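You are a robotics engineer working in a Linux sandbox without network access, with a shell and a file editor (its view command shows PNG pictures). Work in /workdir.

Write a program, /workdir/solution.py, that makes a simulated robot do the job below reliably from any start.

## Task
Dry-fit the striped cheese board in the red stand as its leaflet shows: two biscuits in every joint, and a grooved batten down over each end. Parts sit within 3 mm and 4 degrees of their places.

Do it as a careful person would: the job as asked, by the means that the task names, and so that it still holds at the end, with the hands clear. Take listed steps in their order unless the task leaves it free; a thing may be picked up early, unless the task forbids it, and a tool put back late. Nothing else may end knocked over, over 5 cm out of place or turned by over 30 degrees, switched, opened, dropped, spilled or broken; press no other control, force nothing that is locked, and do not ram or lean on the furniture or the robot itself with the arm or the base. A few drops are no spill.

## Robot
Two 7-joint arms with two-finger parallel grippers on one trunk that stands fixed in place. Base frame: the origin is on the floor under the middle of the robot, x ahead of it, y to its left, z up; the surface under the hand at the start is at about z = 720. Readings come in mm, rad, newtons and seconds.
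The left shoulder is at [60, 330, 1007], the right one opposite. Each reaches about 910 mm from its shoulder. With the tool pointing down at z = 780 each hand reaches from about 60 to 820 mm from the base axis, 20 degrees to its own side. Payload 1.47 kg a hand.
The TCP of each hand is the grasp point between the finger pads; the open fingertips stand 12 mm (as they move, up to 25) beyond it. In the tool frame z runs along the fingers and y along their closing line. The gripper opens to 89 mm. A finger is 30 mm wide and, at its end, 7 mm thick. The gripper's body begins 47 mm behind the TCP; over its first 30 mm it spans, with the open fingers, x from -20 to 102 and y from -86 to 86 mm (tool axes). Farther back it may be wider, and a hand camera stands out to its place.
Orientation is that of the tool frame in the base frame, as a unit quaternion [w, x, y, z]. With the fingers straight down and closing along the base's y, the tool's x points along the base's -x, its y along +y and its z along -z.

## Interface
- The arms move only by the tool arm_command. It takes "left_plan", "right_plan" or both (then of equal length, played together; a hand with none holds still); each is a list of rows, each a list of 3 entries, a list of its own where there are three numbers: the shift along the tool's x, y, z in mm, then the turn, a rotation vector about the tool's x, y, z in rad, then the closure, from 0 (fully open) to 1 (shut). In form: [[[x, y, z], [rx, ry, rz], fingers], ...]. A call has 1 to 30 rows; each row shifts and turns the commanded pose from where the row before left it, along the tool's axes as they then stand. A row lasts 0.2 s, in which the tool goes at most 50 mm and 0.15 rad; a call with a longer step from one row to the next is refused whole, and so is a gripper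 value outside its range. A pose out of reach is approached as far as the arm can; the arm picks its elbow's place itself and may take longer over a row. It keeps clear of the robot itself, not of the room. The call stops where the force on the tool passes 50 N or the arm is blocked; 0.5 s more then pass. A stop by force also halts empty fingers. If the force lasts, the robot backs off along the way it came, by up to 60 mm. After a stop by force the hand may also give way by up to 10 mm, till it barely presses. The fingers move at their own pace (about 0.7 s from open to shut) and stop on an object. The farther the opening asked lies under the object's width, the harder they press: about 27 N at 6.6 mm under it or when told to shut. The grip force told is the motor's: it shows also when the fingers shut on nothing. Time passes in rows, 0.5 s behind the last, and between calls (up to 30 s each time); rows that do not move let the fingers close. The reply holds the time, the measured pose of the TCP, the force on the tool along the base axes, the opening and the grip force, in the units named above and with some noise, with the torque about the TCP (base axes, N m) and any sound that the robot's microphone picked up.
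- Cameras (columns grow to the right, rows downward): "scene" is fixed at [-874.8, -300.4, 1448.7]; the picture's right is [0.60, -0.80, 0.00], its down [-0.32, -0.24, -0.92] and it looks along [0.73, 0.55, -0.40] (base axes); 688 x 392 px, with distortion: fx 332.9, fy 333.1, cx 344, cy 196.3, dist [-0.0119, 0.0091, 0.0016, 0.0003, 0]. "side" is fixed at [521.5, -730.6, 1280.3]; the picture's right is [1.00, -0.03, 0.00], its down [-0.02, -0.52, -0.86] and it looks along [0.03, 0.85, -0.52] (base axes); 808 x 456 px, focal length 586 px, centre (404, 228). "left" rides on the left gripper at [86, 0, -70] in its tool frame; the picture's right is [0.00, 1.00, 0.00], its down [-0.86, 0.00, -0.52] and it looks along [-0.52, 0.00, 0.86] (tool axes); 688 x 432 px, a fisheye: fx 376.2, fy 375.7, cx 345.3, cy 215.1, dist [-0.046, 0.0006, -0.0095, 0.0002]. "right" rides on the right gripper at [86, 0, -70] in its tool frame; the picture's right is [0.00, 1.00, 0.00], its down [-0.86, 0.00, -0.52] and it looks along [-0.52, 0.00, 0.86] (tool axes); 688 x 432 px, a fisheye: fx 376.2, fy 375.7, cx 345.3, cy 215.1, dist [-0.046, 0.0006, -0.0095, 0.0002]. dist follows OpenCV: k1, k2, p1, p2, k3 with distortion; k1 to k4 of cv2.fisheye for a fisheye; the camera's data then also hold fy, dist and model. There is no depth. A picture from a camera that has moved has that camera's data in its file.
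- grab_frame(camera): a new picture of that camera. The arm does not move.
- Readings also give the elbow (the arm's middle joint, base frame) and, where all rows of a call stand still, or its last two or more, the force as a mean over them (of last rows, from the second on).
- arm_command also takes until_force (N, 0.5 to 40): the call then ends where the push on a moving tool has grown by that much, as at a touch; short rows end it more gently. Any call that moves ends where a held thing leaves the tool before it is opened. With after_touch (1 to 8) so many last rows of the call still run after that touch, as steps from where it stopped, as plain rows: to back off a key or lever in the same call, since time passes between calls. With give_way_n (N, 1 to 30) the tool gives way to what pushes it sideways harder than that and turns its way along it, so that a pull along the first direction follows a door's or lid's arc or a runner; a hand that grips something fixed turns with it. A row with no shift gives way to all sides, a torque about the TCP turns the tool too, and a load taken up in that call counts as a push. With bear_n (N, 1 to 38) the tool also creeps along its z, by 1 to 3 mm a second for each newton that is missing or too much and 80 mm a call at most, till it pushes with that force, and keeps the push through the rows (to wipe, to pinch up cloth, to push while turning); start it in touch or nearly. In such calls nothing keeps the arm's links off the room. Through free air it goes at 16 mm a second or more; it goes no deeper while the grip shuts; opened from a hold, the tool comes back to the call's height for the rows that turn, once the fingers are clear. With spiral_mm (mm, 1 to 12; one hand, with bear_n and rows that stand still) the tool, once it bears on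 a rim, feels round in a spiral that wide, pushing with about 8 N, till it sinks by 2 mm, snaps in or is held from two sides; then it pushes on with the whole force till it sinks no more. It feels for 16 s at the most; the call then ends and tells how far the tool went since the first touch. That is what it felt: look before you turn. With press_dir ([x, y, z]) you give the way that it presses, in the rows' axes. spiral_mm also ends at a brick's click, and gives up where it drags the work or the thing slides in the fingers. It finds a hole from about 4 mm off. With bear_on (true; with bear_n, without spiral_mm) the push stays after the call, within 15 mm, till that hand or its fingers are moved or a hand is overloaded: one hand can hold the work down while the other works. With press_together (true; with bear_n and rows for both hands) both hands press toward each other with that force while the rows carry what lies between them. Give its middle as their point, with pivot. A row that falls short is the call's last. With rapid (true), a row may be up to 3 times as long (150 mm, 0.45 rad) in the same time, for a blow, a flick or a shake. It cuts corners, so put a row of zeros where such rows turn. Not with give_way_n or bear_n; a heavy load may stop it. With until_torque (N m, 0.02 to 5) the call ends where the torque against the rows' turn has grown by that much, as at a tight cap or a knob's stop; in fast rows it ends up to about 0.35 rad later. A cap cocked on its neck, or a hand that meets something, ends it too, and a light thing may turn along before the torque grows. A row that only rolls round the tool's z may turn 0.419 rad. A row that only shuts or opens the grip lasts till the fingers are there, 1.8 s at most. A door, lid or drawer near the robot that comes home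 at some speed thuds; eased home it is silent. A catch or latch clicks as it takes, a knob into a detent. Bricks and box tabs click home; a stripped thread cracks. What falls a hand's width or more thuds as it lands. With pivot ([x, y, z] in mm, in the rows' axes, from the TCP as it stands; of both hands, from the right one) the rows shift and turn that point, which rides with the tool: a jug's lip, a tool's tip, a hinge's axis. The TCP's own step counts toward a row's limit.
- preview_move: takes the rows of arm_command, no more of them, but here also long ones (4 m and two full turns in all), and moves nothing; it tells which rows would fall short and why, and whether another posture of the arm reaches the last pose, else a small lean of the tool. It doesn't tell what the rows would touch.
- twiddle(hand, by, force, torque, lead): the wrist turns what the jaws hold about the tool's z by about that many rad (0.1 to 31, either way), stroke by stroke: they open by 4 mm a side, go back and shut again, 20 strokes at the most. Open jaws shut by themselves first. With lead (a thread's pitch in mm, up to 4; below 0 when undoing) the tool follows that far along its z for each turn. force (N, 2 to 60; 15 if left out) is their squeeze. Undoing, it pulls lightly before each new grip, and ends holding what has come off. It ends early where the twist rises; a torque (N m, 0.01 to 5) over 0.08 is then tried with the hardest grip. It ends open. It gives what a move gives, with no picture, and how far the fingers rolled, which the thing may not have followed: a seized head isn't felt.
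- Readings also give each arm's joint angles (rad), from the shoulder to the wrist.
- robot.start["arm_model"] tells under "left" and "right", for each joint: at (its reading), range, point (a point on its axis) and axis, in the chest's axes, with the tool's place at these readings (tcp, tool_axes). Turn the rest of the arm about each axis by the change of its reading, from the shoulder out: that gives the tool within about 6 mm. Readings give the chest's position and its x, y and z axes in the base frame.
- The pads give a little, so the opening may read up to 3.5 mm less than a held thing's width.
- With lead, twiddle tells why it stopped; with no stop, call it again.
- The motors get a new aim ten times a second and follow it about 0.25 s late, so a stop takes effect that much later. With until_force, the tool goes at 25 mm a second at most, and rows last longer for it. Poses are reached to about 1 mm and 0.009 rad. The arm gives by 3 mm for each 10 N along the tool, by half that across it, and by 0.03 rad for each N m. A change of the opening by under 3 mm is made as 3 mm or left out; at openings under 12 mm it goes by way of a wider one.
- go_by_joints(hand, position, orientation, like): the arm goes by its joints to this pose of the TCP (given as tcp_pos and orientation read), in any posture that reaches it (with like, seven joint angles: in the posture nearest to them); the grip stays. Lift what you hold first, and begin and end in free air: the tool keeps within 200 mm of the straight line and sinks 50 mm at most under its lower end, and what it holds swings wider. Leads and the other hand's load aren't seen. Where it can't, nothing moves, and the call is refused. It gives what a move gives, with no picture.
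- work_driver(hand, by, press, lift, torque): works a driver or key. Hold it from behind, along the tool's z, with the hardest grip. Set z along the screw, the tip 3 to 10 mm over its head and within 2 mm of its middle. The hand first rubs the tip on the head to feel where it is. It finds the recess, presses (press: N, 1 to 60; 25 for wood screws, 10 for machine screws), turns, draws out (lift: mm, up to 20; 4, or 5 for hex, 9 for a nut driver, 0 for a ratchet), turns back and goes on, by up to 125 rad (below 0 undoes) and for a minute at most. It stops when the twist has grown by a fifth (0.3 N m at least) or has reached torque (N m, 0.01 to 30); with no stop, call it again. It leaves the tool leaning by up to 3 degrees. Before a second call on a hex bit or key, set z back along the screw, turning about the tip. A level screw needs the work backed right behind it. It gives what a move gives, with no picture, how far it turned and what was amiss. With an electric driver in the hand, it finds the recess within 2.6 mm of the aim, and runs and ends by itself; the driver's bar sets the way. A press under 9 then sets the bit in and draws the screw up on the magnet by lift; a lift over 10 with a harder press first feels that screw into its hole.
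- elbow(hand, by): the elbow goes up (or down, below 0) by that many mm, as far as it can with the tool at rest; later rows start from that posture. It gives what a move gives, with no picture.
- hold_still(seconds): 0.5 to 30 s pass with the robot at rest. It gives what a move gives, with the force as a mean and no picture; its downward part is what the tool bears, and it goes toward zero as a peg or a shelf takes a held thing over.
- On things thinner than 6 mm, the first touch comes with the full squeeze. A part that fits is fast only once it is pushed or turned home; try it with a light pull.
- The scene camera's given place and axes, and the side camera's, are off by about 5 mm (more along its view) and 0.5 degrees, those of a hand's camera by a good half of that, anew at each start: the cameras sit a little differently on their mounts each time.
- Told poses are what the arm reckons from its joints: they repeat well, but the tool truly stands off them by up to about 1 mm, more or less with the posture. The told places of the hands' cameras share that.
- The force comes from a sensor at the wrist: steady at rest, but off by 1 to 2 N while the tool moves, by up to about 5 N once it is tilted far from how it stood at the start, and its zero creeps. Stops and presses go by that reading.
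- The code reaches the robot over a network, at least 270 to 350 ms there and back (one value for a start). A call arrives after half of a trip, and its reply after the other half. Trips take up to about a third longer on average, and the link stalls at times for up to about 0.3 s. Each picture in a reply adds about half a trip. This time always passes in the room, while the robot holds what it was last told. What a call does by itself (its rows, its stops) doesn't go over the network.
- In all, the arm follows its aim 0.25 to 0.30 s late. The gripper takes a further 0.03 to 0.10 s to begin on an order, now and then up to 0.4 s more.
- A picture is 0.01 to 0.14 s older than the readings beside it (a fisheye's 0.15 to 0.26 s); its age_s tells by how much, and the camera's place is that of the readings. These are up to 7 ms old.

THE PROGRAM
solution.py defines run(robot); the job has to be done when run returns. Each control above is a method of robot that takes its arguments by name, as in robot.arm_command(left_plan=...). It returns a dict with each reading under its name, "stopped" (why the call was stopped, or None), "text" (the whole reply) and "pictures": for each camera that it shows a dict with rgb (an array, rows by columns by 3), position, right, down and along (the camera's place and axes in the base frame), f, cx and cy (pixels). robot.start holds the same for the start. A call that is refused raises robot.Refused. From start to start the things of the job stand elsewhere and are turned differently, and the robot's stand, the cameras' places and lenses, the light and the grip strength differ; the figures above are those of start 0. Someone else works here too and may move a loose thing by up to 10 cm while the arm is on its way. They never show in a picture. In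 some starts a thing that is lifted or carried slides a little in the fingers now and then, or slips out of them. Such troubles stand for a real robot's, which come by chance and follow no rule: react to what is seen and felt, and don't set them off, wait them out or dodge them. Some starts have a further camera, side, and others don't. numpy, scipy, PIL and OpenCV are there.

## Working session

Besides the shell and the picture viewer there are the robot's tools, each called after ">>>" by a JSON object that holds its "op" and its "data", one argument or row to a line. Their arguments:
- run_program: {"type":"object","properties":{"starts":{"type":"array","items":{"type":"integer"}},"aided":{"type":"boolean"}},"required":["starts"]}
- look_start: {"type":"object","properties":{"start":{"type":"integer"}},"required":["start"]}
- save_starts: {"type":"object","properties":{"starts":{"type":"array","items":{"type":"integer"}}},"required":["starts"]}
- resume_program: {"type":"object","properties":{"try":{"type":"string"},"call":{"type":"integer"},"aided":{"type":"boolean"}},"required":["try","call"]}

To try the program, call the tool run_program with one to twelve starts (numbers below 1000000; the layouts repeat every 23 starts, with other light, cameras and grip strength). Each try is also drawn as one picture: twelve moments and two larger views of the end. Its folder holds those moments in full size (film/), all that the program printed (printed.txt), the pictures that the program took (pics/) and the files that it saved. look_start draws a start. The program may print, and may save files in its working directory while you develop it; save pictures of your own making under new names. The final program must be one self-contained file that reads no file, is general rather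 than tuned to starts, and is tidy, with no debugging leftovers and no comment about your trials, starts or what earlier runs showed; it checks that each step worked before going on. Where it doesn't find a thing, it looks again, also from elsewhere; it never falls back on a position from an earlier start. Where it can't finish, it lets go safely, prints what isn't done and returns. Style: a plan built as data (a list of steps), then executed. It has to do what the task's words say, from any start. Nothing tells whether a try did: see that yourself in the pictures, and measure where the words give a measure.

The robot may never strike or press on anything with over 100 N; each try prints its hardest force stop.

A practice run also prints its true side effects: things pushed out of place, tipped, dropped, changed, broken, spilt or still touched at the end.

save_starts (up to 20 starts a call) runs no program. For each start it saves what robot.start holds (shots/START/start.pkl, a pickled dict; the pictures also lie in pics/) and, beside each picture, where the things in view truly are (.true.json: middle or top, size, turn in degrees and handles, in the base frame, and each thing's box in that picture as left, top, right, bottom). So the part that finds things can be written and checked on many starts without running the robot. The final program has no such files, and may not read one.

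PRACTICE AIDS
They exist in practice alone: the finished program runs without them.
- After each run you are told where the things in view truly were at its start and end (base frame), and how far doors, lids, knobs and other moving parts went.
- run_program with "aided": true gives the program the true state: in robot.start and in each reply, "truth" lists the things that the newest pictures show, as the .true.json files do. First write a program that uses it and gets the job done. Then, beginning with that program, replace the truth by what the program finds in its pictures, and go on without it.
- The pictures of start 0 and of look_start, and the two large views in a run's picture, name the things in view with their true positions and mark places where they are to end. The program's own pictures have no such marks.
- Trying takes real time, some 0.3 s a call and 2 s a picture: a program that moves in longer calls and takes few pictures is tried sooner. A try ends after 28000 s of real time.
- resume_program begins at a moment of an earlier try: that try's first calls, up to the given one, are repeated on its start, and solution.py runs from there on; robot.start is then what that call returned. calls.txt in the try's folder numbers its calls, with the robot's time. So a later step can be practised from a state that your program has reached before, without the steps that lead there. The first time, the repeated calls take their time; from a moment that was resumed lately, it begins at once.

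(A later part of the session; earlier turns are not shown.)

```bash
cd /workdir; ls; cat dev/build.sh; wc -l src/*.py; diff -rq src dev/src_v11
```

```text
__pycache__
dev
pics
runs
shots
solution.py
src
start0
survey.py
#!/bin/bash
# dev/build.sh [harness.py]
cd /workdir; cat src/*.py > solution.py; for f in "$@"; do cat $f >> solution.py; done; python3 -c "exec(open('solution.py').read())"
    38 src/00_head.py
   144 src/10_camera.py
   272 src/12_edges.py
    56 src/14_gripper.py
    81 src/16_parts.py
   253 src/20_find.py
   139 src/22_stray.py
    44 src/28_arm.py
   290 src/30_hand.py
   349 src/40_plan.py
   647 src/50_job.py
  2313 total
```

```bash
cd /workdir; cat src/00_head.py src/40_plan.py
```

```text
"""Dry-fits the striped cheese board in the red stand. Lengths are in mm, angles in rad unless named in degrees."""

import contextlib
import copy
import functools
import itertools
import math
from collections import Counter
from dataclasses import dataclass, replace

import cv2
import numpy as np
from scipy.ndimage import (binary_dilation, distance_transform_edt, gaussian_filter1d, label, map_coordinates,
                           minimum_filter1d)
from scipy.optimize import least_squares
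from scipy.spatial.transform import Rotation

UP = np.array([0.0, 0.0, 1.0])

# The kit. A part's own axes start in its middle and run, as it sits in the board, along the board, across it and up.
# A batten's x points out of its groove.
BENCH_Z = 720.0
STAND = np.array([260.0, 70.0, 20.0])
POCKET = np.array([236.0, 20.0, 12.0])
STAVE = np.array([180.0, 18.0, 34.0])
TONGUE = np.array([8.0, 5.0])
SLOT_OFFSET = 48.0
BISCUIT = np.array([56.0, 4.0, 23.0])
BISCUIT_RACKED_Z = BENCH_Z + 17.3
RACK = np.array([158.0, 158.0, 11.0])
BATTEN = np.array([26.0, 18.0, 170.0])
GROOVE = np.array([10.2, 10.0])  # at the ends, where it flares
LIP_CHAMFER = 1.3
BATTEN_PLAY = 0.7
BATTEN_RACKED_Z = BENCH_Z + 91.0
HOLDER = np.array([154.0, 50.0, 26.0])
HOLDER_Z = BENCH_Z + HOLDER[2]

# ---------------------------------------------------------------- choosing grips

SIDES = [Pose(R=np.round(R)) for R in Rotation.create_group("O").as_matrix()]
BODY_POINTS = np.concatenate([box.points(10.0) for box in BODY[:3]])
FINGER_ROOM = 6.0  # between each open finger and the part
LIFT = 35.0
HOVER = 8.0  # between the fingertips and a part that they are about to take
TIPPED = (0, 8, -8, 15, -15, 22, -22)  # degrees by which the fingers may tip a stave on the bench as they shut
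EASED = (0, 1, -1, 2, -2, 3, -3, 4, -4)  # degrees by which a part may be tilted on its way into a joint
RESCUE_LEANS = (0, 5, -5, 15, -15, 30, -30, 45, -45, 58, -58)  # degrees by which the tool may lean on a fallen part


@dataclass(eq=False)
class Grip:
    hand: Hand
    tool: Pose  # in the part's axes
    width: float  # 0 for a push with shut fingers
    depth: float
    cost: float


@dataclass(eq=False)
class Hold:
    """A grip on a part in one pose, which may be tilted from its resting pose for the arm to reach it."""
    grip: Grip
    part: Part
    tilt: float
    lift: float
    cost: float

    def tool(self, height=0.0):
        tool = tilted(self.part, self.tilt) * self.grip.tool
        return tool.shifted(way_up(self.part, tool) * height)

    @property
    def opening(self):
        tipping = self.part.free * STAVE[2] * abs(math.sin(math.radians(self.tilt)))
        return self.grip.width and self.grip.width + 2 * FINGER_ROOM + tipping

    def stretch(self):
        """Of the arm, at the part or straight up from it."""
        heights = 0.0, max(self.lift, self.grip.depth + HOVER)
        return max(self.grip.hand.stretch(self.tool(height)) for height in heights)

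    def is_clear(self, obstacles):
        hull = Hull(self.opening)
        return all(self.grip.hand.clearance(self.tool(height), hull, obstacles) >= 0
                   for height in np.linspace(0, self.lift, 4))


def tilted(part, degrees):
    """A part's pose when it is tilted about the edge by which it rests or enters its joint."""
    if not degrees:
        return part.pose
    half, angle = part.kind.shape.half, math.radians(degrees)
    pivot, R = np.array([half[0] - 4.0, 0, -half[2]]), turn(np.eye(3)[part.kind.slack_axis] * angle)
    return part.pose * Pose(pivot - R @ pivot + UP * half[1] * abs(math.sin(angle)), R)


def way_up(part, tool):
    """The direction in which a part is lifted: along the finger pads, unless something guides it."""
    return unit(UP - tool.R[2, 1] * tool.R[:, 1]) if part.free else UP


def body_is_clear(half, tool):
    """Whether the gripper's body keeps off the part that it grips."""
    return Box(Pose(), half).distance(tool.to_base(BODY_POINTS)).min() > 5.0


def side_grips(hands, kind, side, leans, spots):
    """Grips from the side that is the z of this frame, with the camera toward its x."""
    half = np.abs(side.R.T) @ kind.shape.half
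    for (i, lean), (j, (along, depth)) in itertools.product(enumerate(np.radians(leans)), enumerate(spots)):
        R = orientation(0, 0, lean)
        tips = np.array([along, 0, half[2] - depth + FINGER_WIDTH / 2 * abs(math.sin(lean))])
        tool = Pose(tips - FINGER_REACH * R[:, 2], R)
        _, down, ahead = (tool * NOMINAL_MOUNT).to_local(half * [1, 0, 1])
        if body_is_clear(half, tool):
            cost = i + j + 4.0 * (abs(down) > 0.58 * ahead)
            yield from (Grip(hand, side * tool, 2 * half[1], depth, cost) for hand in hands)


def fitting_grips(hands, kind):
    """The grips with which a part can go into the board."""
    sides = Part(kind, Pose()).twins(2)
    return [grip for side in sides for grip in side_grips(hands, kind, side, kind.leans, kind.spots)]


def carrying_grips(hands, part):
    """Grips from above on a part as it rests."""
    grips = []
    for side in SIDES:
        half = np.abs(side.R.T) @ part.kind.shape.half
        if (part.pose * side).R[2, 2] > 0.7 and half[1] < 20.0:
            shares = (0, 0.35, 0.7) if half[0] > 50 else (0,)
            spots = [(-share * half[0], min(19.0, 2 * half[2] - 2.0)) for share in shares]
            grips += side_grips(hands, part.kind, side, (25, 12, 38, 0), spots)
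    return grips


def rescue_grips(hands, part):
    """Grips from above on a part that lies anyhow. A leaning tool takes it with the lower corners of its pads."""
    half, upward, grips = part.kind.shape.half, part.pose.R[2], []
    length = half * (half > 50)
    for across in (*np.eye(3), *-np.eye(3)):
        width, slope = 2 * abs(across @ half), across @ upward
        if width > 60 or abs(slope) > 0.6:
            continue
        up = unit(upward - slope * across)
        shares = (0, 0.35, -0.35, 0.65, -0.65, 0.85, -0.85) if length.any() else (0,)
        for share, degrees, below in itertools.product(shares, RESCUE_LEANS, (6.0, 0.0)):
            lean = math.radians(degrees)
            R = np.column_stack([np.cross(across, up), across, up]) @ orientation(0, 0, lean)
            inset = min(6.0, (below / 2 + 1.2) / abs(math.sin(lean))) if degrees else FINGER_WIDTH / 2
            beyond = (below - inset * abs(math.sin(lean))) / math.cos(lean)
            from_corner = Pose([np.sign(lean) * (FINGER_WIDTH / 2 - inset), 0, beyond - finger_reach(width)])
            tool = Pose(share * length, R) * from_corner
            if body_is_clear(half, tool):
                cost = abs(degrees) / (30.0 if below else 8.0) + 2.0 * abs(share) + 2.0 * (below == 0)
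                grips += [Grip(hand, tool, width, below, cost) for hand in hands]
    return grips


def holds(grips, parts, tilts, lift):
    """The ways in which these grips reach a part in one of these poses, straight up from it too; cheapest first."""
    found = []
    for part, tilt in itertools.product(parts, tilts):
        pose = tilted(part, tilt)
        for grip in grips:
            hand, tool = grip.hand, pose * grip.tool
            if tool.R[2, 2] < -0.3 and hand.stretch(tool) <= MOST_STRETCH:
                hold = Hold(grip, part, tilt, lift, abs(tilt) * (0.25 if part.free else 3.0))
                if (stretch := hold.stretch()) <= MOST_STRETCH:
                    twist = abs(math.remainder(tool.yaw + 0.8 * hand.mirror, math.tau))
                    across = -hand.mirror * tool.p[1] / 200.0
                    hold.cost += max(0.0, stretch - EASY_STRETCH) / 5.0 + max(0.0, twist - 1.0) + max(0.0, across)
                    found.append(hold)
    return sorted(found, key=lambda hold: hold.cost)


def taking_holds(grips, part):
    on_edge = part.kind.slack_axis == 0 and not part.fallen
    return holds(grips, [part], (TIPPED if part.free else EASED) if on_edge else (0,), LIFT)


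def fitting_holds(grips, place):
    return holds(grips, [Part(place.kind, pose) for pose in place.twins(2)], EASED, place.kind.travel + 6.0)


@dataclass
class Transfer:
    take: Hold
    put: Hold

    @property
    def cost(self):
        return self.take.grip.cost + self.take.cost + self.put.cost


def cheapest_transfer(takes, puts, obstacles):
    """The cheapest pair of holds with the same grip that both keep clear."""
    by_grip, clear = {}, functools.cache(lambda hold: hold.is_clear(obstacles))
    for put in puts:
        by_grip.setdefault(put.grip, []).append(put)
    transfers = [Transfer(take, put) for take in takes for put in by_grip.get(take.grip, ())]
    return next((t for t in sorted(transfers, key=lambda t: t.cost) if clear(t.take) and clear(t.put)), None)


def plan_fitting(hands, part, place, obstacles):
    """How one hand brings a part from where it is to its place in the board, if any can."""
    grips = fitting_grips(hands, part.kind)
    return cheapest_transfer(taking_holds(grips, part), fitting_holds(grips, place), obstacles)


class Room:
    """How far each place on the bare bench is from anything else."""

    def __init__(self, bare, obstacles):
        free = bare & ~np.any([box.distance(PlanView.grid(box.pose.p[2])) < 0 for box in obstacles], axis=0)
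        self.map = distance_transform_edt(free) * PlanView.PITCH

    @staticmethod
    def look_up(image, points):
        cells = (points[..., :2] - PlanView.place(0, 0)) / PlanView.PITCH
        return map_coordinates(image, cells.T, order=0, mode="nearest")

    def round(self, outlines):
        """The least room round each outline of points."""
        return self.look_up(self.map, outlines).min(0)

    def detour(self):
        """How far each place is from the front of the bench between the hands, going round whatever stands on it."""
        straight = np.linalg.norm(PlanView.grid(0.0)[..., :2] - MEETING_POINTS[0][:2], axis=-1)
        reached, detour = straight < 60.0, straight / 3.0
        for _ in range(80):
            reached = binary_dilation(reached, iterations=4, mask=self.map > 10.0)
            detour += 4 * PlanView.PITCH * ~reached
        return detour

    def hardship(self, outline):
        """How hard a part with this outline is to get."""
        return self.look_up(self.detour, outline).mean() / 6.0 - 0.7 * min(self.round(outline), 60.0)

    def spots(self, part):
        """Places where a part could stand, or a fallen one lie, each with the room round it."""
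        rest = laid_level(part.kind.shape, Pose(R=part.pose.R if part.fallen else None), BENCH_Z)
        outline = part.kind.shape.box(rest).points(20.0)
        nudges = np.array(list(itertools.product(range(0, 40, 10), range(0, 50, 10), [0])))
        corners = itertools.product(range(500, 680, 40), range(-300, 450, 50), [0])
        for yaw, corner in itertools.product(np.radians(range(0, 360, 30)), corners):
            rooms = self.round((corner + nudges)[:, None] + outline @ turn(UP * yaw).T)
            if rooms.max() > 16.0:
                pose = Pose.level(corner + nudges[rooms.argmax()], yaw) * rest
                yield Part(part.kind, pose, True, part.fallen), rooms.max()


def best_grips(candidates, obstacles, count=3):
    """A few cheap, clear holds for each hand and way round."""
    groups = {}
    for hold in sorted(candidates, key=lambda hold: hold.grip.cost + hold.cost):
        group = groups.setdefault((hold.grip.hand, *np.sign(np.round(hold.grip.tool.R[:, 1]))), {})
        if len(group) < count and hold.grip not in group and hold.is_clear(obstacles):
            group[hold.grip] = hold
    return [hold for group in groups.values() for hold in group.values()]


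def plan_setting_aside(takes, place, spots, hands, obstacles, later_obstacles):
    """How a part gets to one of these spots on the bench, from where it can later go to its place."""
    fits = best_grips(fitting_holds(fitting_grips(hands, place.kind), place), later_obstacles)
    options = []
    for spot, room in spots:
        downs = [Transfer(take, put) for take in takes for put in holds([take.grip], [spot], (0,), LIFT)]
        ups = [Transfer(take, fit) for fit in fits for take in holds([fit.grip], [spot], (0,), LIFT)]
        if downs and ups:
            down, up = min(downs, key=lambda t: t.cost), min(ups, key=lambda t: t.cost)
            options.append((down.cost + up.cost + max(0.0, 60.0 - room) / 8.0, down, up))
    return next((down for _, down, up in sorted(options, key=lambda option: option[0])
                 if down.put.is_clear(obstacles) and up.take.is_clear(later_obstacles)), None)


def plan_laying_out(takes, spots, obstacles):
    """How a fallen part gets to a roomy spot between the hands."""
    options = [(Transfer(take, put), abs(spot.pose.p[1]) / 40.0 + max(0.0, 70.0 - room) / 6.0)
               for spot, room in spots for take in takes for put in holds([take.grip], [spot], (0,), LIFT)]
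    options.sort(key=lambda option: option[0].cost + option[1])
    return next((transfer for transfer, _ in options if transfer.put.is_clear(obstacles)), None)


def drag_shifts(part, along, room, obstacles):
    """The shifts that bring a fallen part more into the open when it is pressed this far along its length, each with
    what it gains. An end can only be pulled, and the rest then trails."""
    half = part.kind.shape.half
    length = part.pose.R @ (half * (half > 50))
    shares = np.linspace(0.6 * along, along, 3) if along else np.linspace(-0.9, 0.9, 7)
    spine = part.pose.p + np.outer(shares, length)
    gaps = [min(box.distance(spine).min(), np.median(half)) - 1.5 for box in obstacles]
    for yaw in 2 * ALL_YAWS[::2]:
        way = np.array([math.cos(yaw), math.sin(yaw), 0])
        for shift in np.outer(np.arange(6.0, 200.0, 6.0), way) if along * (way @ length) > -20.0 else ():
            blocked = any(box.distance(spine + shift).min() < gap for box, gap in zip(obstacles, gaps))
            if blocked or spine[:, 0].min() + shift[0] < 520:
                break
            gain = room.hardship(spine) - room.hardship(spine + shift) - np.linalg.norm(shift) / 15.0
            if gain > 0 and np.linalg.norm(shift) > 20:
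                yield gain, shift


def pressing_holds(hands, part, along, obstacles):
    """How a corner of the shut fingers can be set on a fallen part, this far along its length."""
    half, grips = part.kind.shape.half, []
    top = part.pose.to_base(along * half * (half > 50)) + UP * np.min(half / (np.abs(part.pose.R[2]) + 1e-9))
    for azimuth, lean in itertools.product(2 * ALL_YAWS[::4], np.radians([20, 35, 50, 62])):
        tool = Pose(top, orientation(azimuth, 0, lean)) * Pose([FINGER_WIDTH / 2, 0, -FINGER_REACH])
        grips += [Grip(hand, part.pose.inverse() * tool, 0.0, 0.0, lean) for hand in hands]
    return best_grips(holds(grips, [part], (0,), LIFT), obstacles)


def plan_drag(hands, part, room, obstacles):
    """How shut fingers slide a fallen part straight to where it is easier to get: their hold and the shift."""
    options, hull = [], Hull(0.0)
    for along in (0, 0.85, -0.85) if part.kind.shape.half.max() > 50 else (0,):
        presses = sorted(pressing_holds(hands, part, along, obstacles), key=lambda press: press.cost + press.grip.cost)
        options += [(gain, presses, shift) for gain, shift in drag_shifts(part, along, room, obstacles) if presses]
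    for _, presses, shift in sorted(options, key=lambda option: -option[0]):
        for press in presses:
            hand, tools = press.grip.hand, [press.tool().shifted(shift * share) for share in np.linspace(1, 0, 10)]
            clear = (hand.clearance(tool, hull, obstacles) >= 0 for tool in tools)
            if hand.stretch(tools[0]) <= MOST_STRETCH and all(clear):
                return press, shift
    return None


# ---------------------------------------------------------------- passing a part from hand to hand

MEETING_POINTS = [(580, 0, 790), (580, 0, 830), (560, 0, 880), (540, 0, 950), (520, 0, 1020)]
MEETING_TURNS = [(0, -25, 0), (0, -5, 0), (0, -45, 0), (0, -25, 30), (0, -25, -30)]  # degrees about x, y and z


@dataclass
class Handover:
    take: Hold  # of the giving hand
    meeting: Pose  # of the part
    grip: Grip  # of the other hand
    put: Hold  # with that grip, which may have the part upside down

    @property
    def offering(self):
        """The giving hand's tool pose."""
        return self.meeting * self.take.grip.tool


def can_meet(giving, taking):
    """Whether two grips on one part leave room for each other, coming and going."""
    if not -0.8 < giving.tool.R[:, 2] @ taking.tool.R[:, 2] < 0.45:
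        return False
    hull = Hull(taking.width + 2 * FINGER_ROOM)
    boxes = [box.grown(8.0) for box in BODY] + finger_boxes(giving.width) + finger_boxes(giving.width + 2 * FINGER_ROOM)
    for giver, taker in ((0, 0), (0, RUN_UP / 2), (RUN_UP / 2, 0)):
        points = backed_off(giving.tool, giver).to_local(backed_off(taking.tool, taker).to_base(hull.points))
        if any(np.any(box.distance(points) < hull.room + 2.0) for box in boxes):
            return False
    return True


def meeting_poses(giving, taking):
    """Poses of a part in which each hand comes from its own side, and the taking hand's camera looks down."""
    a, b = giving.tool.R[:, 2], taking.tool.R[:, 2]
    level = Rotation.align_vectors([-UP, [0, taking.hand.mirror, 0]], [a + b, a - b])[0]
    for point, degrees in itertools.product(MEETING_POINTS, MEETING_TURNS):
        R = (Rotation.from_euler("xyz", degrees, degrees=True) * level).as_matrix()
        if (R @ taking.tool.R @ NOMINAL_MOUNT.R)[2, 2] < -0.3:
            yield Pose(point - R @ (giving.tool.p + taking.tool.p) / 2, R)


def plan_handover(takes, place, hands, obstacles):
    """How a part gets from one of these holds into the other hand, in a grip with which that hand can fit it."""
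    fits = best_grips(fitting_holds(fitting_grips(hands, place.kind), place), obstacles)
    pairs = [Transfer(take, fit) for take in takes for fit in fits if take.grip.hand is not fit.grip.hand]
    pairs.sort(key=lambda pair: pair.cost + pair.put.grip.cost)
    for pair, twin in itertools.product(pairs, Part(place.kind, Pose()).twins(0)):
        grips = pair.take.grip, replace(pair.put.grip, tool=twin * pair.put.grip.tool)
        for meeting in meeting_poses(*grips) if can_meet(*grips) else ():
            if all(grip.hand.can_take(meeting * grip.tool, Part(place.kind, grip.tool.inverse()), obstacles)
                   for grip in grips):
                return Handover(pair.take, meeting, grips[1], pair.put)
    return None
```

```bash
cd /workdir; head -c 29000 src/50_job.py
```

```text
# ---------------------------------------------------------------- the job

# Where the hands look from: x, y, z and lean in degrees. The later rounds are for what the first doesn't show.
SURVEY_ROUNDS = [{"left": [(580, 400, 1020, 42), (580, 170, 1020, 42)],
                  "right": [(580, -350, 1020, 42), (580, -120, 1020, 42)]},
                 {"left": [(690, 330, 1010, 36), (520, 60, 980, 30)],
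                  "right": [(690, -250, 1040, 36), (520, -250, 980, 30)]}]
STUDY_ANGLES = [(0, 62), (30, 38), (0, 18), (-30, 38)]  # pitch and lean in degrees
SIDE_STEP = np.array([-45.0, 0.0, 0.0])  # toward the robot, to see past a held part
SEARCH = (0, 0.9, -0.9, 1.8, -1.8, 2.7, -2.7)  # across the board
FOOT_SEARCH = ((0, 0.3), (1.8, 1.2), (2.8, -0.6), (3.8, 2.2), (4.8, -1.6), (5.8, 0.3))  # toward board and robot
SEATED, RACKED = 5.5, 3.0  # a part that misses its joint, or its slot in the rack, stops twice as high
BATTEN_STAND_OFF = 2.5
FOLLOW = 0.4  # the share of its offset across the board that a stave passes on to the next
TOLERANCE = {STAVE_SHAPE: 1.6, BISCUIT_SHAPE: 2.3, BATTEN_SHAPE: 1.8}  # beyond which a part is set right
WORTH_A_LOOK, LIKE_ENOUGH = 0.45, 0.6  # likenesses of stray wood to a part
DRAG_PRESS = 1.5  # mm by which the arm is made to give, for about 5 N
ATTEMPTS = 12


def eased(hand, part):
    """The tool pose that brings the held part to this pose, tilted no more than the arm's reach asks for."""
    tools = [tilted(part, tilt) * hand.load.pose.inverse() for tilt in EASED]
    return next((tool for tool in tools if hand.stretch(tool) <= MOST_STRETCH), min(tools, key=hand.stretch))


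def beside(part):
    """A part at its place, and ever farther to either side of it."""
    return [Part(part.kind, part.pose * Pose([0, across, 0])) for across in SEARCH]


def swung_in(batten):
    """A batten at its place, and with its foot ever nearer to the board: each press on the rim of the stand's pocket
    turns it outward between the fingers."""
    fingers, near_side = UP * 30.0, -np.sign(batten.pose.R[0, 1])
    for inward, nearer in FOOT_SEARCH:
        R = turn([0, -inward / (fingers[2] + BATTEN[2] / 2), 0])
        yield Part(batten.kind, batten.pose * Pose(fingers - R @ fingers + [0.4, near_side * nearer, 0], R))


def present_hold(hand):
    """The hold that a hand has on its load."""
    grip = Grip(hand, hand.load.pose.inverse(), hand.grip_width, hand.origin.grip.depth, 0.0)
    return Hold(grip, hand.held(), 0, 0.0, 0.0)


def as_lying(load):
    """A held part turned to lie lengthwise under the tool."""
    flat = [side for side in SIDES if side.R[2, load.kind.shape.half.argmax()] == 0]
    return Part(load.kind, min(flat, key=lambda side: (side * load.pose.inverse()).R[2, 2]), True, True)


def looking_at(hand, R, point, distance):
    """The tool pose of this orientation from which the camera looks straight at a point."""
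    camera = Pose(R=R) * hand.mount
    return Pose(point - camera.to_base([0, 0, distance]), R)


class Job:
    def __init__(self, robot):
        self.hands = [Hand(robot, side) for side in ("left", "right")]
        self.steps = leaflet_steps()
        self.stand, self.rack, self.holder = None, None, None
        self.slots = []  # of the rack, as boxes
        self.bare = np.zeros((len(PlanView.X), len(PlanView.Y)), bool)
        self.loose = []
        self.fitted = {}  # for each step done, its part as seen, in the stand's axes
        self.put_in = {}  # for each step whose part has gone in, the hold by which it did
        self.doubts = []  # the places at which a part could not be taken
        self.study_turns = itertools.cycle((0.0, 0.3, -0.3))  # so that a second study of a part gives new pictures
        self.active = None

    # The scene

    def board(self, without=None):
        """The parts that have been put in."""
        return [self.fitted.get(step, step.part).carried(self.stand) for step in self.put_in if step is not without]

    def open_steps(self):
        return [step for step in self.steps if step not in self.fitted]

    def fixtures(self):
        return [box for box in (self.stand and STAND_SHAPE.box(self.stand), self.rack, self.holder) if box]

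    def obstacles(self, without=None):
        """Everything on the bench but a loose part or that of a step."""
        return self.fixtures() + [part.box for part in self.loose + self.board(without) if part is not without]

    def wooden(self, without=None):
        """The wooden things whose places are known."""
        return [part.box for part in self.loose + self.board() if part is not without]

    def stray_wood(self, views, without=None):
        hollows = [Box(self.stand.raised((STAND[2] - POCKET[2]) / 2), POCKET / 2), *self.slots]
        wooden = self.wooden(without) + [self.holder] * bool(self.holder)
        return StrayWood(views, wooden, self.obstacles(without), hollows)

    def use(self, hand):
        """Makes room for this hand."""
        self.active = hand
        for other in self.hands:
            if other is not hand and other.miss(other.rest) > 20.0:
                other.retire(self.obstacles() + hand.boxes())

    def get_ready(self):
        for hand in self.hands:
            hand.retire(self.obstacles())

    def overview(self, hand, stations):
        """Views of the bench from above. The first ones also show where the camera sits on the hand."""
        self.use(hand)
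        hand.open(FULL_OPENING)
        shots = []
        for *point, lean in stations:
            hand.travel(Pose(point, orientation(0, 0, math.radians(lean))), self.obstacles())
            shots.append((hand.picture(), hand.tool))
        if hand.mount is NOMINAL_MOUNT:
            mount, share = calibrate_mount([picture for picture, _ in shots])
            if share < 0.5:
                raise Mishap(f"the {hand.side} camera does not show the fingers clearly")
            hand.mount = mount
            hand.bench = PlanView(hand.view(*shots[-1])).bench
        return [hand.view(*shot).behind([part.box for part in self.board()]) for shot in shots]

    def missing(self):
        """The kinds of the parts that are neither fitted nor known on the bench, largest first."""
        kinds = Counter(step.part.kind for step in self.open_steps()) - Counter(part.kind for part in self.loose)
        return sorted(kinds.elements(), key=lambda kind: -kind.shape.half.prod())

    def survey(self):
        """Finds the stand and the parts that are not in it yet. If any is missing, it looks again from elsewhere, and
        then for parts that have fallen."""
        views, found = [], []
        for stations in SURVEY_ROUNDS:
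            for hand in sorted(self.hands, key=lambda hand: hand is not self.active):
                views += self.overview(hand, stations[hand.side])
            survey = Survey(views)
            self.bare |= survey.bare
            self.stand, self.rack = self.stand or survey.stand(), self.rack or survey.rack()
            if self.stand and self.rack:
                self.loose = found
                parts = survey.parts(self.missing(), self.rack, self.slots, self.holder, self.wooden())
                found += [part for part in parts if self.doubts_about(part) < 2]
                if not self.missing():
                    break
        if not (self.stand and self.rack):
            raise Mishap("the stand or the biscuit rack is not to be seen")
        self.holder = self.holder or holder_of([part for part in self.loose if part.kind is GROOVED_BATTEN])
        self.slots = self.slots or [part.box.grown(1.0) for part in self.loose if part.kind is OVAL_BISCUIT]
        maybe_in = [step.part.kind for step in self.open_steps() if step in self.put_in]
        for kind in self.missing():
            pose, likeness = self.stray_wood(views).find(kind.shape, self.bench_area())
            if likeness > (LIKE_ENOUGH if kind in maybe_in else WORTH_A_LOOK):
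                self.loose.append(Part(kind, pose, free=True, fallen=True))
        for part in self.loose:
            self.bare |= (part.free and not part.fallen) & (part.box.distance(PlanView.grid(part.pose.p[2])) < 30)

    def bench_area(self):
        """Where on the plan a part may lie."""
        area = cv2.morphologyEx(self.bare.astype(np.uint8), cv2.MORPH_CLOSE, np.ones((41, 41), np.uint8)) > 0
        fixtures = np.any([box.distance(PlanView.grid(box.pose.p[2])) < 30 for box in self.fixtures()], axis=0)
        return (area | fixtures) & (PlanView.X < FARTHEST_X)[:, None]

    def take_bearings(self, hand):
        """Looks closely at the stand, whose height is known, to learn how far the hand's readings are off in height."""
        self.use(hand)
        hand.open(STAVE[1], wait=False)
        R = orientation(-hand.mirror * math.pi / 2, 0, math.radians(38))
        view = hand.look_from(looking_at(hand, R, self.stand.p, 250.0), self.obstacles())
        pose, share = locate([view.behind([part.box for part in self.loose])], STAND_SHAPE, self.stand,
                             [8, 6, 5, 0, 0, 0.015], [3, 3, 3, 0.004, 0.004, 0.008], BENCH_Z + STAND[2] - 6.0)
        if share < 0.5:
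            raise Mishap("the stand is not to be seen clearly")
        hand.allow_for(pose.p[2] - self.stand.p[2])
        self.stand = squared(pose, self.stand.p[2])

    def recover(self):
        """After a mishap: empties the hand, draws it back and finds all parts anew."""
        self.clear_hand()
        self.survey()

    def clear_hand(self):
        hand = self.active
        if hand and hand.load:
            self.put_back(hand)
        elif hand:
            hand.open(hand.opening + 2 * FINGER_ROOM if hand.closure == 1.0 and hand.opening > 1.0 else hand.opening)
            hand.play([hand.within_reach(hand.aim.raised(70.0))], 20.0)

    def lay_down(self):
        """Lowers whatever a hand still holds till it touches, and lets it go."""
        for hand in self.hands:
            if hand.load:
                hand.feel(hand.within_reach(hand.aim.raised(BENCH_Z - hand.aim.p[2])), 3.0, 8.0)
                self.let_go(hand, LIFT)

    # Taking a part

    @contextlib.contextmanager
    def doubting(self, part):
        """Notes the place if a part can't be taken there."""
        try:
            yield
        except Mishap:
            self.doubts.append(part.pose.p)
            raise

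    def doubts_about(self, part):
        return sum(part.box.distance(point) < 5.0 for point in self.doubts)

    def sight(self, view, part):
        """Where a resting part is in a close picture."""
        if part.kind is GROOVED_BATTEN:
            return locate_standing_batten([view], part.pose.p, 6.0)
        shift = (min(25.0, part.kind.shape.half[0] / 3), 7.0, 7.0)
        return locate_resting([view], part.kind.shape, part.pose, shift, 0.08, part.floor)

    def look_before_taking(self, transfer):
        """Looks at the part from above its grip, and tells whether it is near enough to where it was thought to be."""
        hold, hand, part = transfer.take, transfer.take.grip.hand, transfer.take.part
        self.use(hand)
        hand.open(hold.opening, wait=False)
        top = part.pose.p + UP * (part.box.corners()[:, 2].max() - part.pose.p[2])
        distance = 205.0 if part.kind.shape is STAVE_SHAPE else 165.0
        view = hand.look_from(looking_at(hand, hold.tool().R, top, distance), self.obstacles(),
                              [hold.tool(LIFT), hold.tool()], transfer.put.tool())
        pose, share = self.sight(view, part)
        if share < 0.45:
            raise Mishap(f"the {part.kind.name} is not where it was seen")
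        turned, part.pose = np.linalg.norm(turn_between(part.pose.R, pose.R)), squared(pose, part.pose.p[2])
        return turned < 0.15 and hold.stretch() < MOST_STRETCH + 2.0

    def is_still_there(self, hold, strict):
        """Goes over the part and makes sure that nobody has moved it meanwhile."""
        hand, part = hold.grip.hand, hold.part
        hand.travel(hold.tool(hold.grip.depth + HOVER), self.obstacles())
        pose, share = locate_resting([hand.view()], part.kind.shape, part.pose, 5.0, 0.04, part.floor, whole=strict)
        return share > (0.42 if strict else 0.3) and np.linalg.norm((pose.p - part.pose.p)[:2]) < 4.0

    def take(self, hold):
        """Grips the part from above it and lifts it."""
        hand, part = hold.grip.hand, hold.part
        with self.doubting(part):
            self.grasp(hold)
        self.loose.remove(part)
        hand.origin = hold
        hand.play([hand.aim.shifted(way_up(part, hand.aim) * hold.lift)], 12.0)

    def grasp(self, hold):
        hand, part = hold.grip.hand, hold.part
        thin = part.kind is OVAL_BISCUIT and hold.grip.depth < 1.0  # the fingertips then go down till they touch
        if hand.feel(hold.tool(-4.0 * thin), 4.0 if thin else 5.0) and not (thin and hand.miss(hold.tool(-3.0)) < 6.0):
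            raise Mishap(f"the {hand.side} hand met something on its way down to the {part.kind.name}")
        hand.shut(Part(part.kind, tilted(part, hold.tilt)), hold.grip.width)

    def fetch(self, part, plan):
        """Plans a transfer of a part, looks at the part, plans again if need be, and takes it."""
        with self.doubting(part):
            for looks in range(4):
                transfer = plan()
                if transfer is None:
                    return None
                if self.look_before_taking(transfer) and self.is_still_there(transfer.take, strict=looks < 2):
                    break
            else:
                raise Mishap(f"the looks at the {part.kind.name} disagree")
        self.take(transfer.take)
        return transfer

    def let_go(self, hand, depth):
        hand.open(hand.grip_width + 2 * FINGER_ROOM)
        hand.play([hand.aim.raised(depth + 12.0)], 20.0)

    # Setting a part aside

    def obstacles_at(self, step, without):
        """What will be in the way when it is this step's turn."""
        earlier = self.steps[:self.steps.index(step)]
        due = {other.part.kind for other in earlier} - {other.part.kind for other in self.steps[len(earlier):]}
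        return (self.fixtures() + [other.part.carried(self.stand).box.grown([0, 6, 0]) for other in earlier]
                + [part.box for part in self.loose if part is not without and part.kind not in due])

    def plan_aside(self, takes, part, step):
        obstacles, place = self.obstacles(part), step.part.carried(self.stand)
        spots = Room(self.bare, obstacles).spots(Part(part.kind, part.pose))
        return plan_setting_aside(takes, place, spots, self.hands, obstacles, self.obstacles_at(step, part))

    def set_aside(self, part, step):
        """Stands a part on the bench where it can be taken up for its step."""
        def plan():
            grips = fitting_grips(self.hands, part.kind) + carrying_grips(self.hands, part)
            return self.plan_aside(best_grips(taking_holds(grips, part), self.obstacles(part)), part, step)

        transfer = self.fetch(part, plan)
        return transfer and self.set_down(transfer.put)

    def set_down(self, hold, height=15.0):
        hand, spot = hold.grip.hand, hold.part
        tool = tilted(spot, hold.tilt) * hand.load.pose.inverse()
        hand.travel(tool.raised(height), self.obstacles(), [tool])
        hand.feel(tool.raised(-6.0), 3.0, 2.0)
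        moved = Part(spot.kind, squared(hand.held().pose, spot.pose.p[2]), True, spot.fallen)
        self.loose.append(moved)
        self.let_go(hand, hold.grip.depth)
        return moved

    def put_back(self, hand):
        """Puts a held biscuit back in the rack if it came from there, and any other part on the bench."""
        hold, kind = hand.origin, hand.load.kind
        self.use(hand)
        hand.play([hand.within_reach(hand.aim.raised(min(kind.travel + 20.0, 1100.0 - hand.aim.p[2])))], 12.0)
        if kind is OVAL_BISCUIT and not hold.part.fallen:
            hand.travel(eased(hand, Part(kind, hold.part.pose.raised(30.0))), self.obstacles())
            self.search(hand, beside(hold.part), 26.0, RACKED)
            return self.let_go(hand, hold.grip.depth)
        step, held = next(step for step in self.open_steps() if step.part.kind is kind), [present_hold(hand)]
        lying_spots = Room(self.bare, self.obstacles()).spots(as_lying(hand.load))
        transfer = (kind is not OVAL_BISCUIT and self.plan_aside(held, hand.load, step)
                    or plan_laying_out(held, lying_spots, self.obstacles()))
        if not transfer and (hold.part.fallen or not hold.part.free):
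            raise Mishap(f"there is no room to put the {kind.name} down")
        self.set_down(transfer.put if transfer else hold, 45.0)

    def stave_steps(self):
        """Each loose stave with the step that it is meant for: of two alike, the harder one to get goes first."""
        pairs, left = [], sorted(self.loose, key=lambda part: -part.pose.p[0])
        for step in self.steps:
            part = next((part for part in left if part.kind is step.part.kind), None)
            if step not in self.fitted and part and part.kind.shape is STAVE_SHAPE:
                pairs.append((part, step))
                left.remove(part)
        return pairs

    def bring_out_staves(self):
        """Moves the staves that the rising board would shut in."""
        for part, step in self.stave_steps()[1:]:
            place = step.part.carried(self.stand)
            if not (part.fallen or plan_fitting(self.hands, part, place, self.obstacles_at(step, part))):
                self.set_aside(part, step)

    # Getting a fallen part back

    def study(self, part):
        """Locates a fallen part by looking at it closely from several sides."""
        hand = min(self.hands, key=lambda hand: np.linalg.norm(hand.shoulder - part.pose.p))
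        self.use(hand)
        hand.open(FULL_OPENING, wait=False)
        shape, views = part.kind.outline, []
        azimuth = math.atan2(*(part.pose.p - hand.shoulder)[1::-1]) + next(self.study_turns)
        for pitch, lean in np.radians(STUDY_ANGLES):
            tool = looking_at(hand, orientation(azimuth, pitch, lean), part.pose.p, 130.0 + shape.half.max())
            with contextlib.suppress(Mishap):
                views.append(hand.look_from(tool, self.obstacles()))
        wood = self.stray_wood(views, part)
        near = np.linalg.norm(PlanView.grid(part.pose.p[2]) - part.pose.p, axis=-1) < 50.0 + 1.5 * shape.half.max()
        pose, likeness = wood.find(shape, self.bench_area() & near) if len(views) > 1 else (None, 0.0)
        if likeness < LIKE_ENOUGH:
            self.doubts = [point for point in self.doubts if part.box.distance(point) > 5.0]  # it may be upright
            raise Mishap(f"the fallen {part.kind.name} is not to be seen clearly")
        part.pose = wood.sharpened(shape, pose)
        part.pose = right_way_round(wood.views, part)

    def pick_up(self, hold, carry):
        hand = hold.grip.hand
        self.use(hand)
        hand.open(hold.opening)
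        hand.travel(hold.tool(LIFT), self.obstacles(), [hold.tool()], carry)
        self.take(hold)

    def drag(self, hold, shift):
        """Sets the fingertips on a part and slides it along."""
        hand, part = hold.grip.hand, hold.part
        self.use(hand)
        hand.open(0.0)
        hand.travel(hold.tool(LIFT), self.obstacles(), [hold.tool(), hold.tool().shifted(shift)])
        if hand.feel(hold.tool(-8.0), 3.0):
            start = hand.aim.raised(-DRAG_PRESS)
            hand.play([start])
            hand.feel(start.shifted(shift), 15.0, 8.0)
            part.pose = part.pose.shifted((hand.tool.p - start.p) * [1, 1, 0])
        hand.play([hand.within_reach(hand.aim.raised(LIFT))], 12.0)

    def retrieve(self, part, place):
        """Picks a fallen part up and, unless that grip will do, passes it to the other hand. Where it lies badly for
        that, it is first laid between the hands or slid into the open. Returns the hold by which it can be fitted."""
        for _ in range(5):
            self.study(part)
            obstacles = self.obstacles(part)
            wider = [box.grown(1.5 * self.doubts_about(part)) for box in obstacles]
            for pose in part.twins(0) if part.kind is GROOVED_BATTEN else ():
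                part.pose = pose
                if transfer := plan_fitting(self.hands, part, place, wider):
                    self.pick_up(transfer.take, transfer.put.tool())
                    return transfer.put
            takes = best_grips(taking_holds(rescue_grips(self.hands, part), part), wider, 8)
            if handover := plan_handover(takes, place, self.hands, self.obstacles()):
                self.pick_up(handover.take, handover.offering)
                return self.pass_on(handover.take.grip.hand, place)
            room = Room(self.bare, obstacles)
            if transfer := plan_laying_out(takes, room.spots(part), obstacles):
                self.pick_up(transfer.take, transfer.put.tool())
                part = self.set_down(transfer.put)
            elif slide := plan_drag(self.hands, part, room, obstacles):
                self.drag(*slide)
            else:
                break
        raise Mishap(f"no hand can pick the fallen {part.kind.name} up")

    def see_offered(self, giver, handover):
        """The other hand looks twice at the part in this one. Tells whether it is about where it was assumed to be."""
        grip = handover.grip
        taker, part, shape = grip.hand, giver.held(), giver.load.kind.outline
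        taker.open(grip.width + 2 * FINGER_ROOM, wait=False)
        tool, views = part.pose * grip.tool, []
        for R in (turn(0.5 * unit(np.cross(giver.tool.R[:, 2], tool.R[:, 2]))) @ tool.R, tool.R):
            looking = looking_at(taker, R, tool.p, 150.0 + 0.5 * shape.half.max())
            view = taker.look_from(looking, self.obstacles() + giver.boxes(), [tool], handover.put.tool())
            views.append(view.behind([box.carried(giver.tool) for box in finger_boxes(giver.opening)]))
        pose = right_way_round(views, Part(part.kind, locate_offered(views, shape, part.pose)))
        giver.load.pose = giver.tool.inverse() * pose
        return np.linalg.norm(turn_between(pose.R, part.pose.R)) < 0.25 and np.linalg.norm(pose.p - part.pose.p) < 12.0

    def take_over(self, giver, handover):
        """The other hand grips the part that this one offers. Whichever is left without it draws back."""
        grip, tool = handover.put.grip, giver.held().pose * handover.grip.tool
        taker, part = grip.hand, Part(giver.load.kind, tool * grip.tool.inverse())
        taker.travel(backed_off(tool), self.obstacles() + giver.boxes(), [tool])
        try:
            if taker.feel(tool, 5.0):
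                raise Mishap(f"the {taker.side} hand met something on its way to the {part.kind.name}")
            taker.shut(part, grip.width)
            taker.origin = replace(giver.origin, grip=grip)
        finally:
            empty, self.active = (giver, taker) if taker.load else (taker, giver)
            empty.open((giver.grip_width if taker.load else grip.width) + 2 * FINGER_ROOM)
            empty.play([backed_off(empty.aim)], 12.0)
        self.use(taker)

    def pass_on(self, giver, place):
        """Passes the held part to the other hand. Returns the hold by which that one can fit it."""
        for _ in range(3):
            self.use(giver)
            handover = plan_handover([present_hold(giver)], place, self.hands, self.obstacles())
            if handover is None:
                break
            giver.travel(handover.offering, self.obstacles())
            if self.see_offered(giver, handover):
                self.take_over(giver, handover)
                return handover.put
        raise Mishap(f"the {place.kind.name} could not be passed from hand to hand")

    # Fitting a part

    def stand_in(self, view):
        """The stand's pose as this picture shows it."""
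        view = view.behind([part.box for part in self.board()])
        pose, share = locate_top([view], STAND_SHAPE, self.stand, (7.0, 4.0, 0.0), 0.015, whole=False)
        return squared(pose, self.stand.p[2]) if share > 0.4 else self.stand

    def seat_in(self, view, step):
        """The stand's axes as the joint for this step has them in this picture. A biscuit goes by the stave under it;
        other parts do so in part, to keep the board from wandering off the stand's middle."""
        staves = [part.pose for part in self.fitted.values() if part.kind.shape is STAVE_SHAPE]
        if not staves:
            return self.stand_in(view)
        top, expected = staves[-1], self.stand * staves[-1]
        pose, share = best_fit(locate_top([view], STAVE_SHAPE, expected, (14.0, across, 5.0), twist, whole=False)
                               for across, twist in ((1.5, 0.012), (5.0, 0.025)))  # a joint may outshine the top
        if share < 0.4:
            raise Mishap("the board is not to be seen clearly")
        follow = 1.0 if step.part.kind is OVAL_BISCUIT else FOLLOW
        return squared(pose, expected.p[2]) * top.inverse() * Pose.level([0, follow * top.p[1], 0], follow * top.yaw)

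    def take_aim(self, hold, step):
        """Looks at the held part and the board together. Returns the part at its place, as seen, and how far the board
        overhangs that place: along the board, a batten goes by the stand."""
        hand, kind, pose = hold.grip.hand, hold.part.kind, hold.part.pose
        vantage = SIDE_STEP + UP * (kind.travel + 14.0)
        if kind is OVAL_BISCUIT:
            back = -hold.tool().R[:, 2] @ self.stand.R[:, 0]
            vantage = UP * 55.0 + self.stand.R[:, 0] * (math.copysign(SLOT_OFFSET, back) - step.part.pose.p[0])
        way_in = [eased(hand, Part(kind, pose.raised(height))) for height in np.linspace(kind.travel + 4.0, 0, 3)]
        view = hand.look_from(pose.shifted(vantage) * hand.load.pose.inverse(), self.obstacles(), way_in)
        expected = hand.held().pose
        seen, share = locate_held(view, kind.shape, expected)
        if share > 0.4:
            hand.load.pose = between_pads(hand.tool.inverse() * seen)
        if share <= 0.4 or (kind is GROOVED_BATTEN and np.linalg.norm(seen.p - expected.p) > 4.0):
            raise Mishap(f"the {kind.name} has slid in the fingers")
        view, in_stand = view.behind([hand.held().box.grown(1.5)]), self.stand.inverse() * pose
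        goal = self.seat_in(view, step) * in_stand
        overhang = goal.to_local(self.stand_in(view).to_base(in_stand.p))[0] if kind is GROOVED_BATTEN else 0.0
        return Part(kind, goal * Pose([overhang, 0, 0])), overhang

    def lower(self, hand, goal, start, end, force):
        """Lowers the held part, feeling its way, between two heights over a pose. Returns the height it got to."""
        hand.settle(eased(hand, Part(goal.kind, goal.pose.raised(start))), UP)
        hand.feel(eased(hand, Part(goal.kind, goal.pose.raised(end))), force, 2.0 if start - end < 30 else 5.0)
        return hand.held().pose.p[2] - goal.pose.p[2]

    def search(self, hand, places, start, seated=SEATED):
        """Lowers the held part onto one place after the other, till it gets down, or much farther than before."""
        for place in places:
            height = self.lower(hand, place, start, -6.0, place.kind.push)
            if height < seated:
                return True
            start, seated = min(start, height + 5.0), max(seated, height - 6.5)
        return False

    def seat(self, hand, goal, overhang):
        """Puts the held part into its joint. A batten slides down a little off the board and closes up at the foot."""
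        kind, start = goal.kind, goal.kind.travel + 4.0
        if kind is not GROOVED_BATTEN:
            return self.search(hand, beside(goal), start)
        foot, stand_off = POCKET[2] + 4.0, max(BATTEN_STAND_OFF, overhang + 1.0)
        for place in beside(goal):
            height = self.lower(hand, Part(kind, place.pose * Pose([-stand_off, 0, 0])), start, foot, kind.push)
            if height < foot + 3.0:
                return self.search(hand, swung_in(goal), foot)
            stand_off += 0.5 if height > kind.travel - STAVE[2] / 2 else 2.5  # farther down, a stave juts out
            start = height + 5.0
        return False

    def see_fitted(self, step, aside):
        """Looks at a part that has been put in. Returns its pose and its place as seen, or None."""
        hold = self.put_in[step]
        hand, kind, meant = hold.grip.hand, hold.part.kind, hold.part
        top = meant.pose.raised(kind.shape.half[2]).p
        tool = looking_at(hand, hold.tool().R, top, 215.0 if kind.shape is STAVE_SHAPE else 170.0)
        view = hand.look_from(tool.shifted(SIDE_STEP * aside), self.obstacles())
        axes = self.seat_in(view.behind([meant.box]), step) if kind is OVAL_BISCUIT else self.stand_in(view)
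        place = axes * self.stand.inverse() * meant.pose
        if kind is OVAL_BISCU
```

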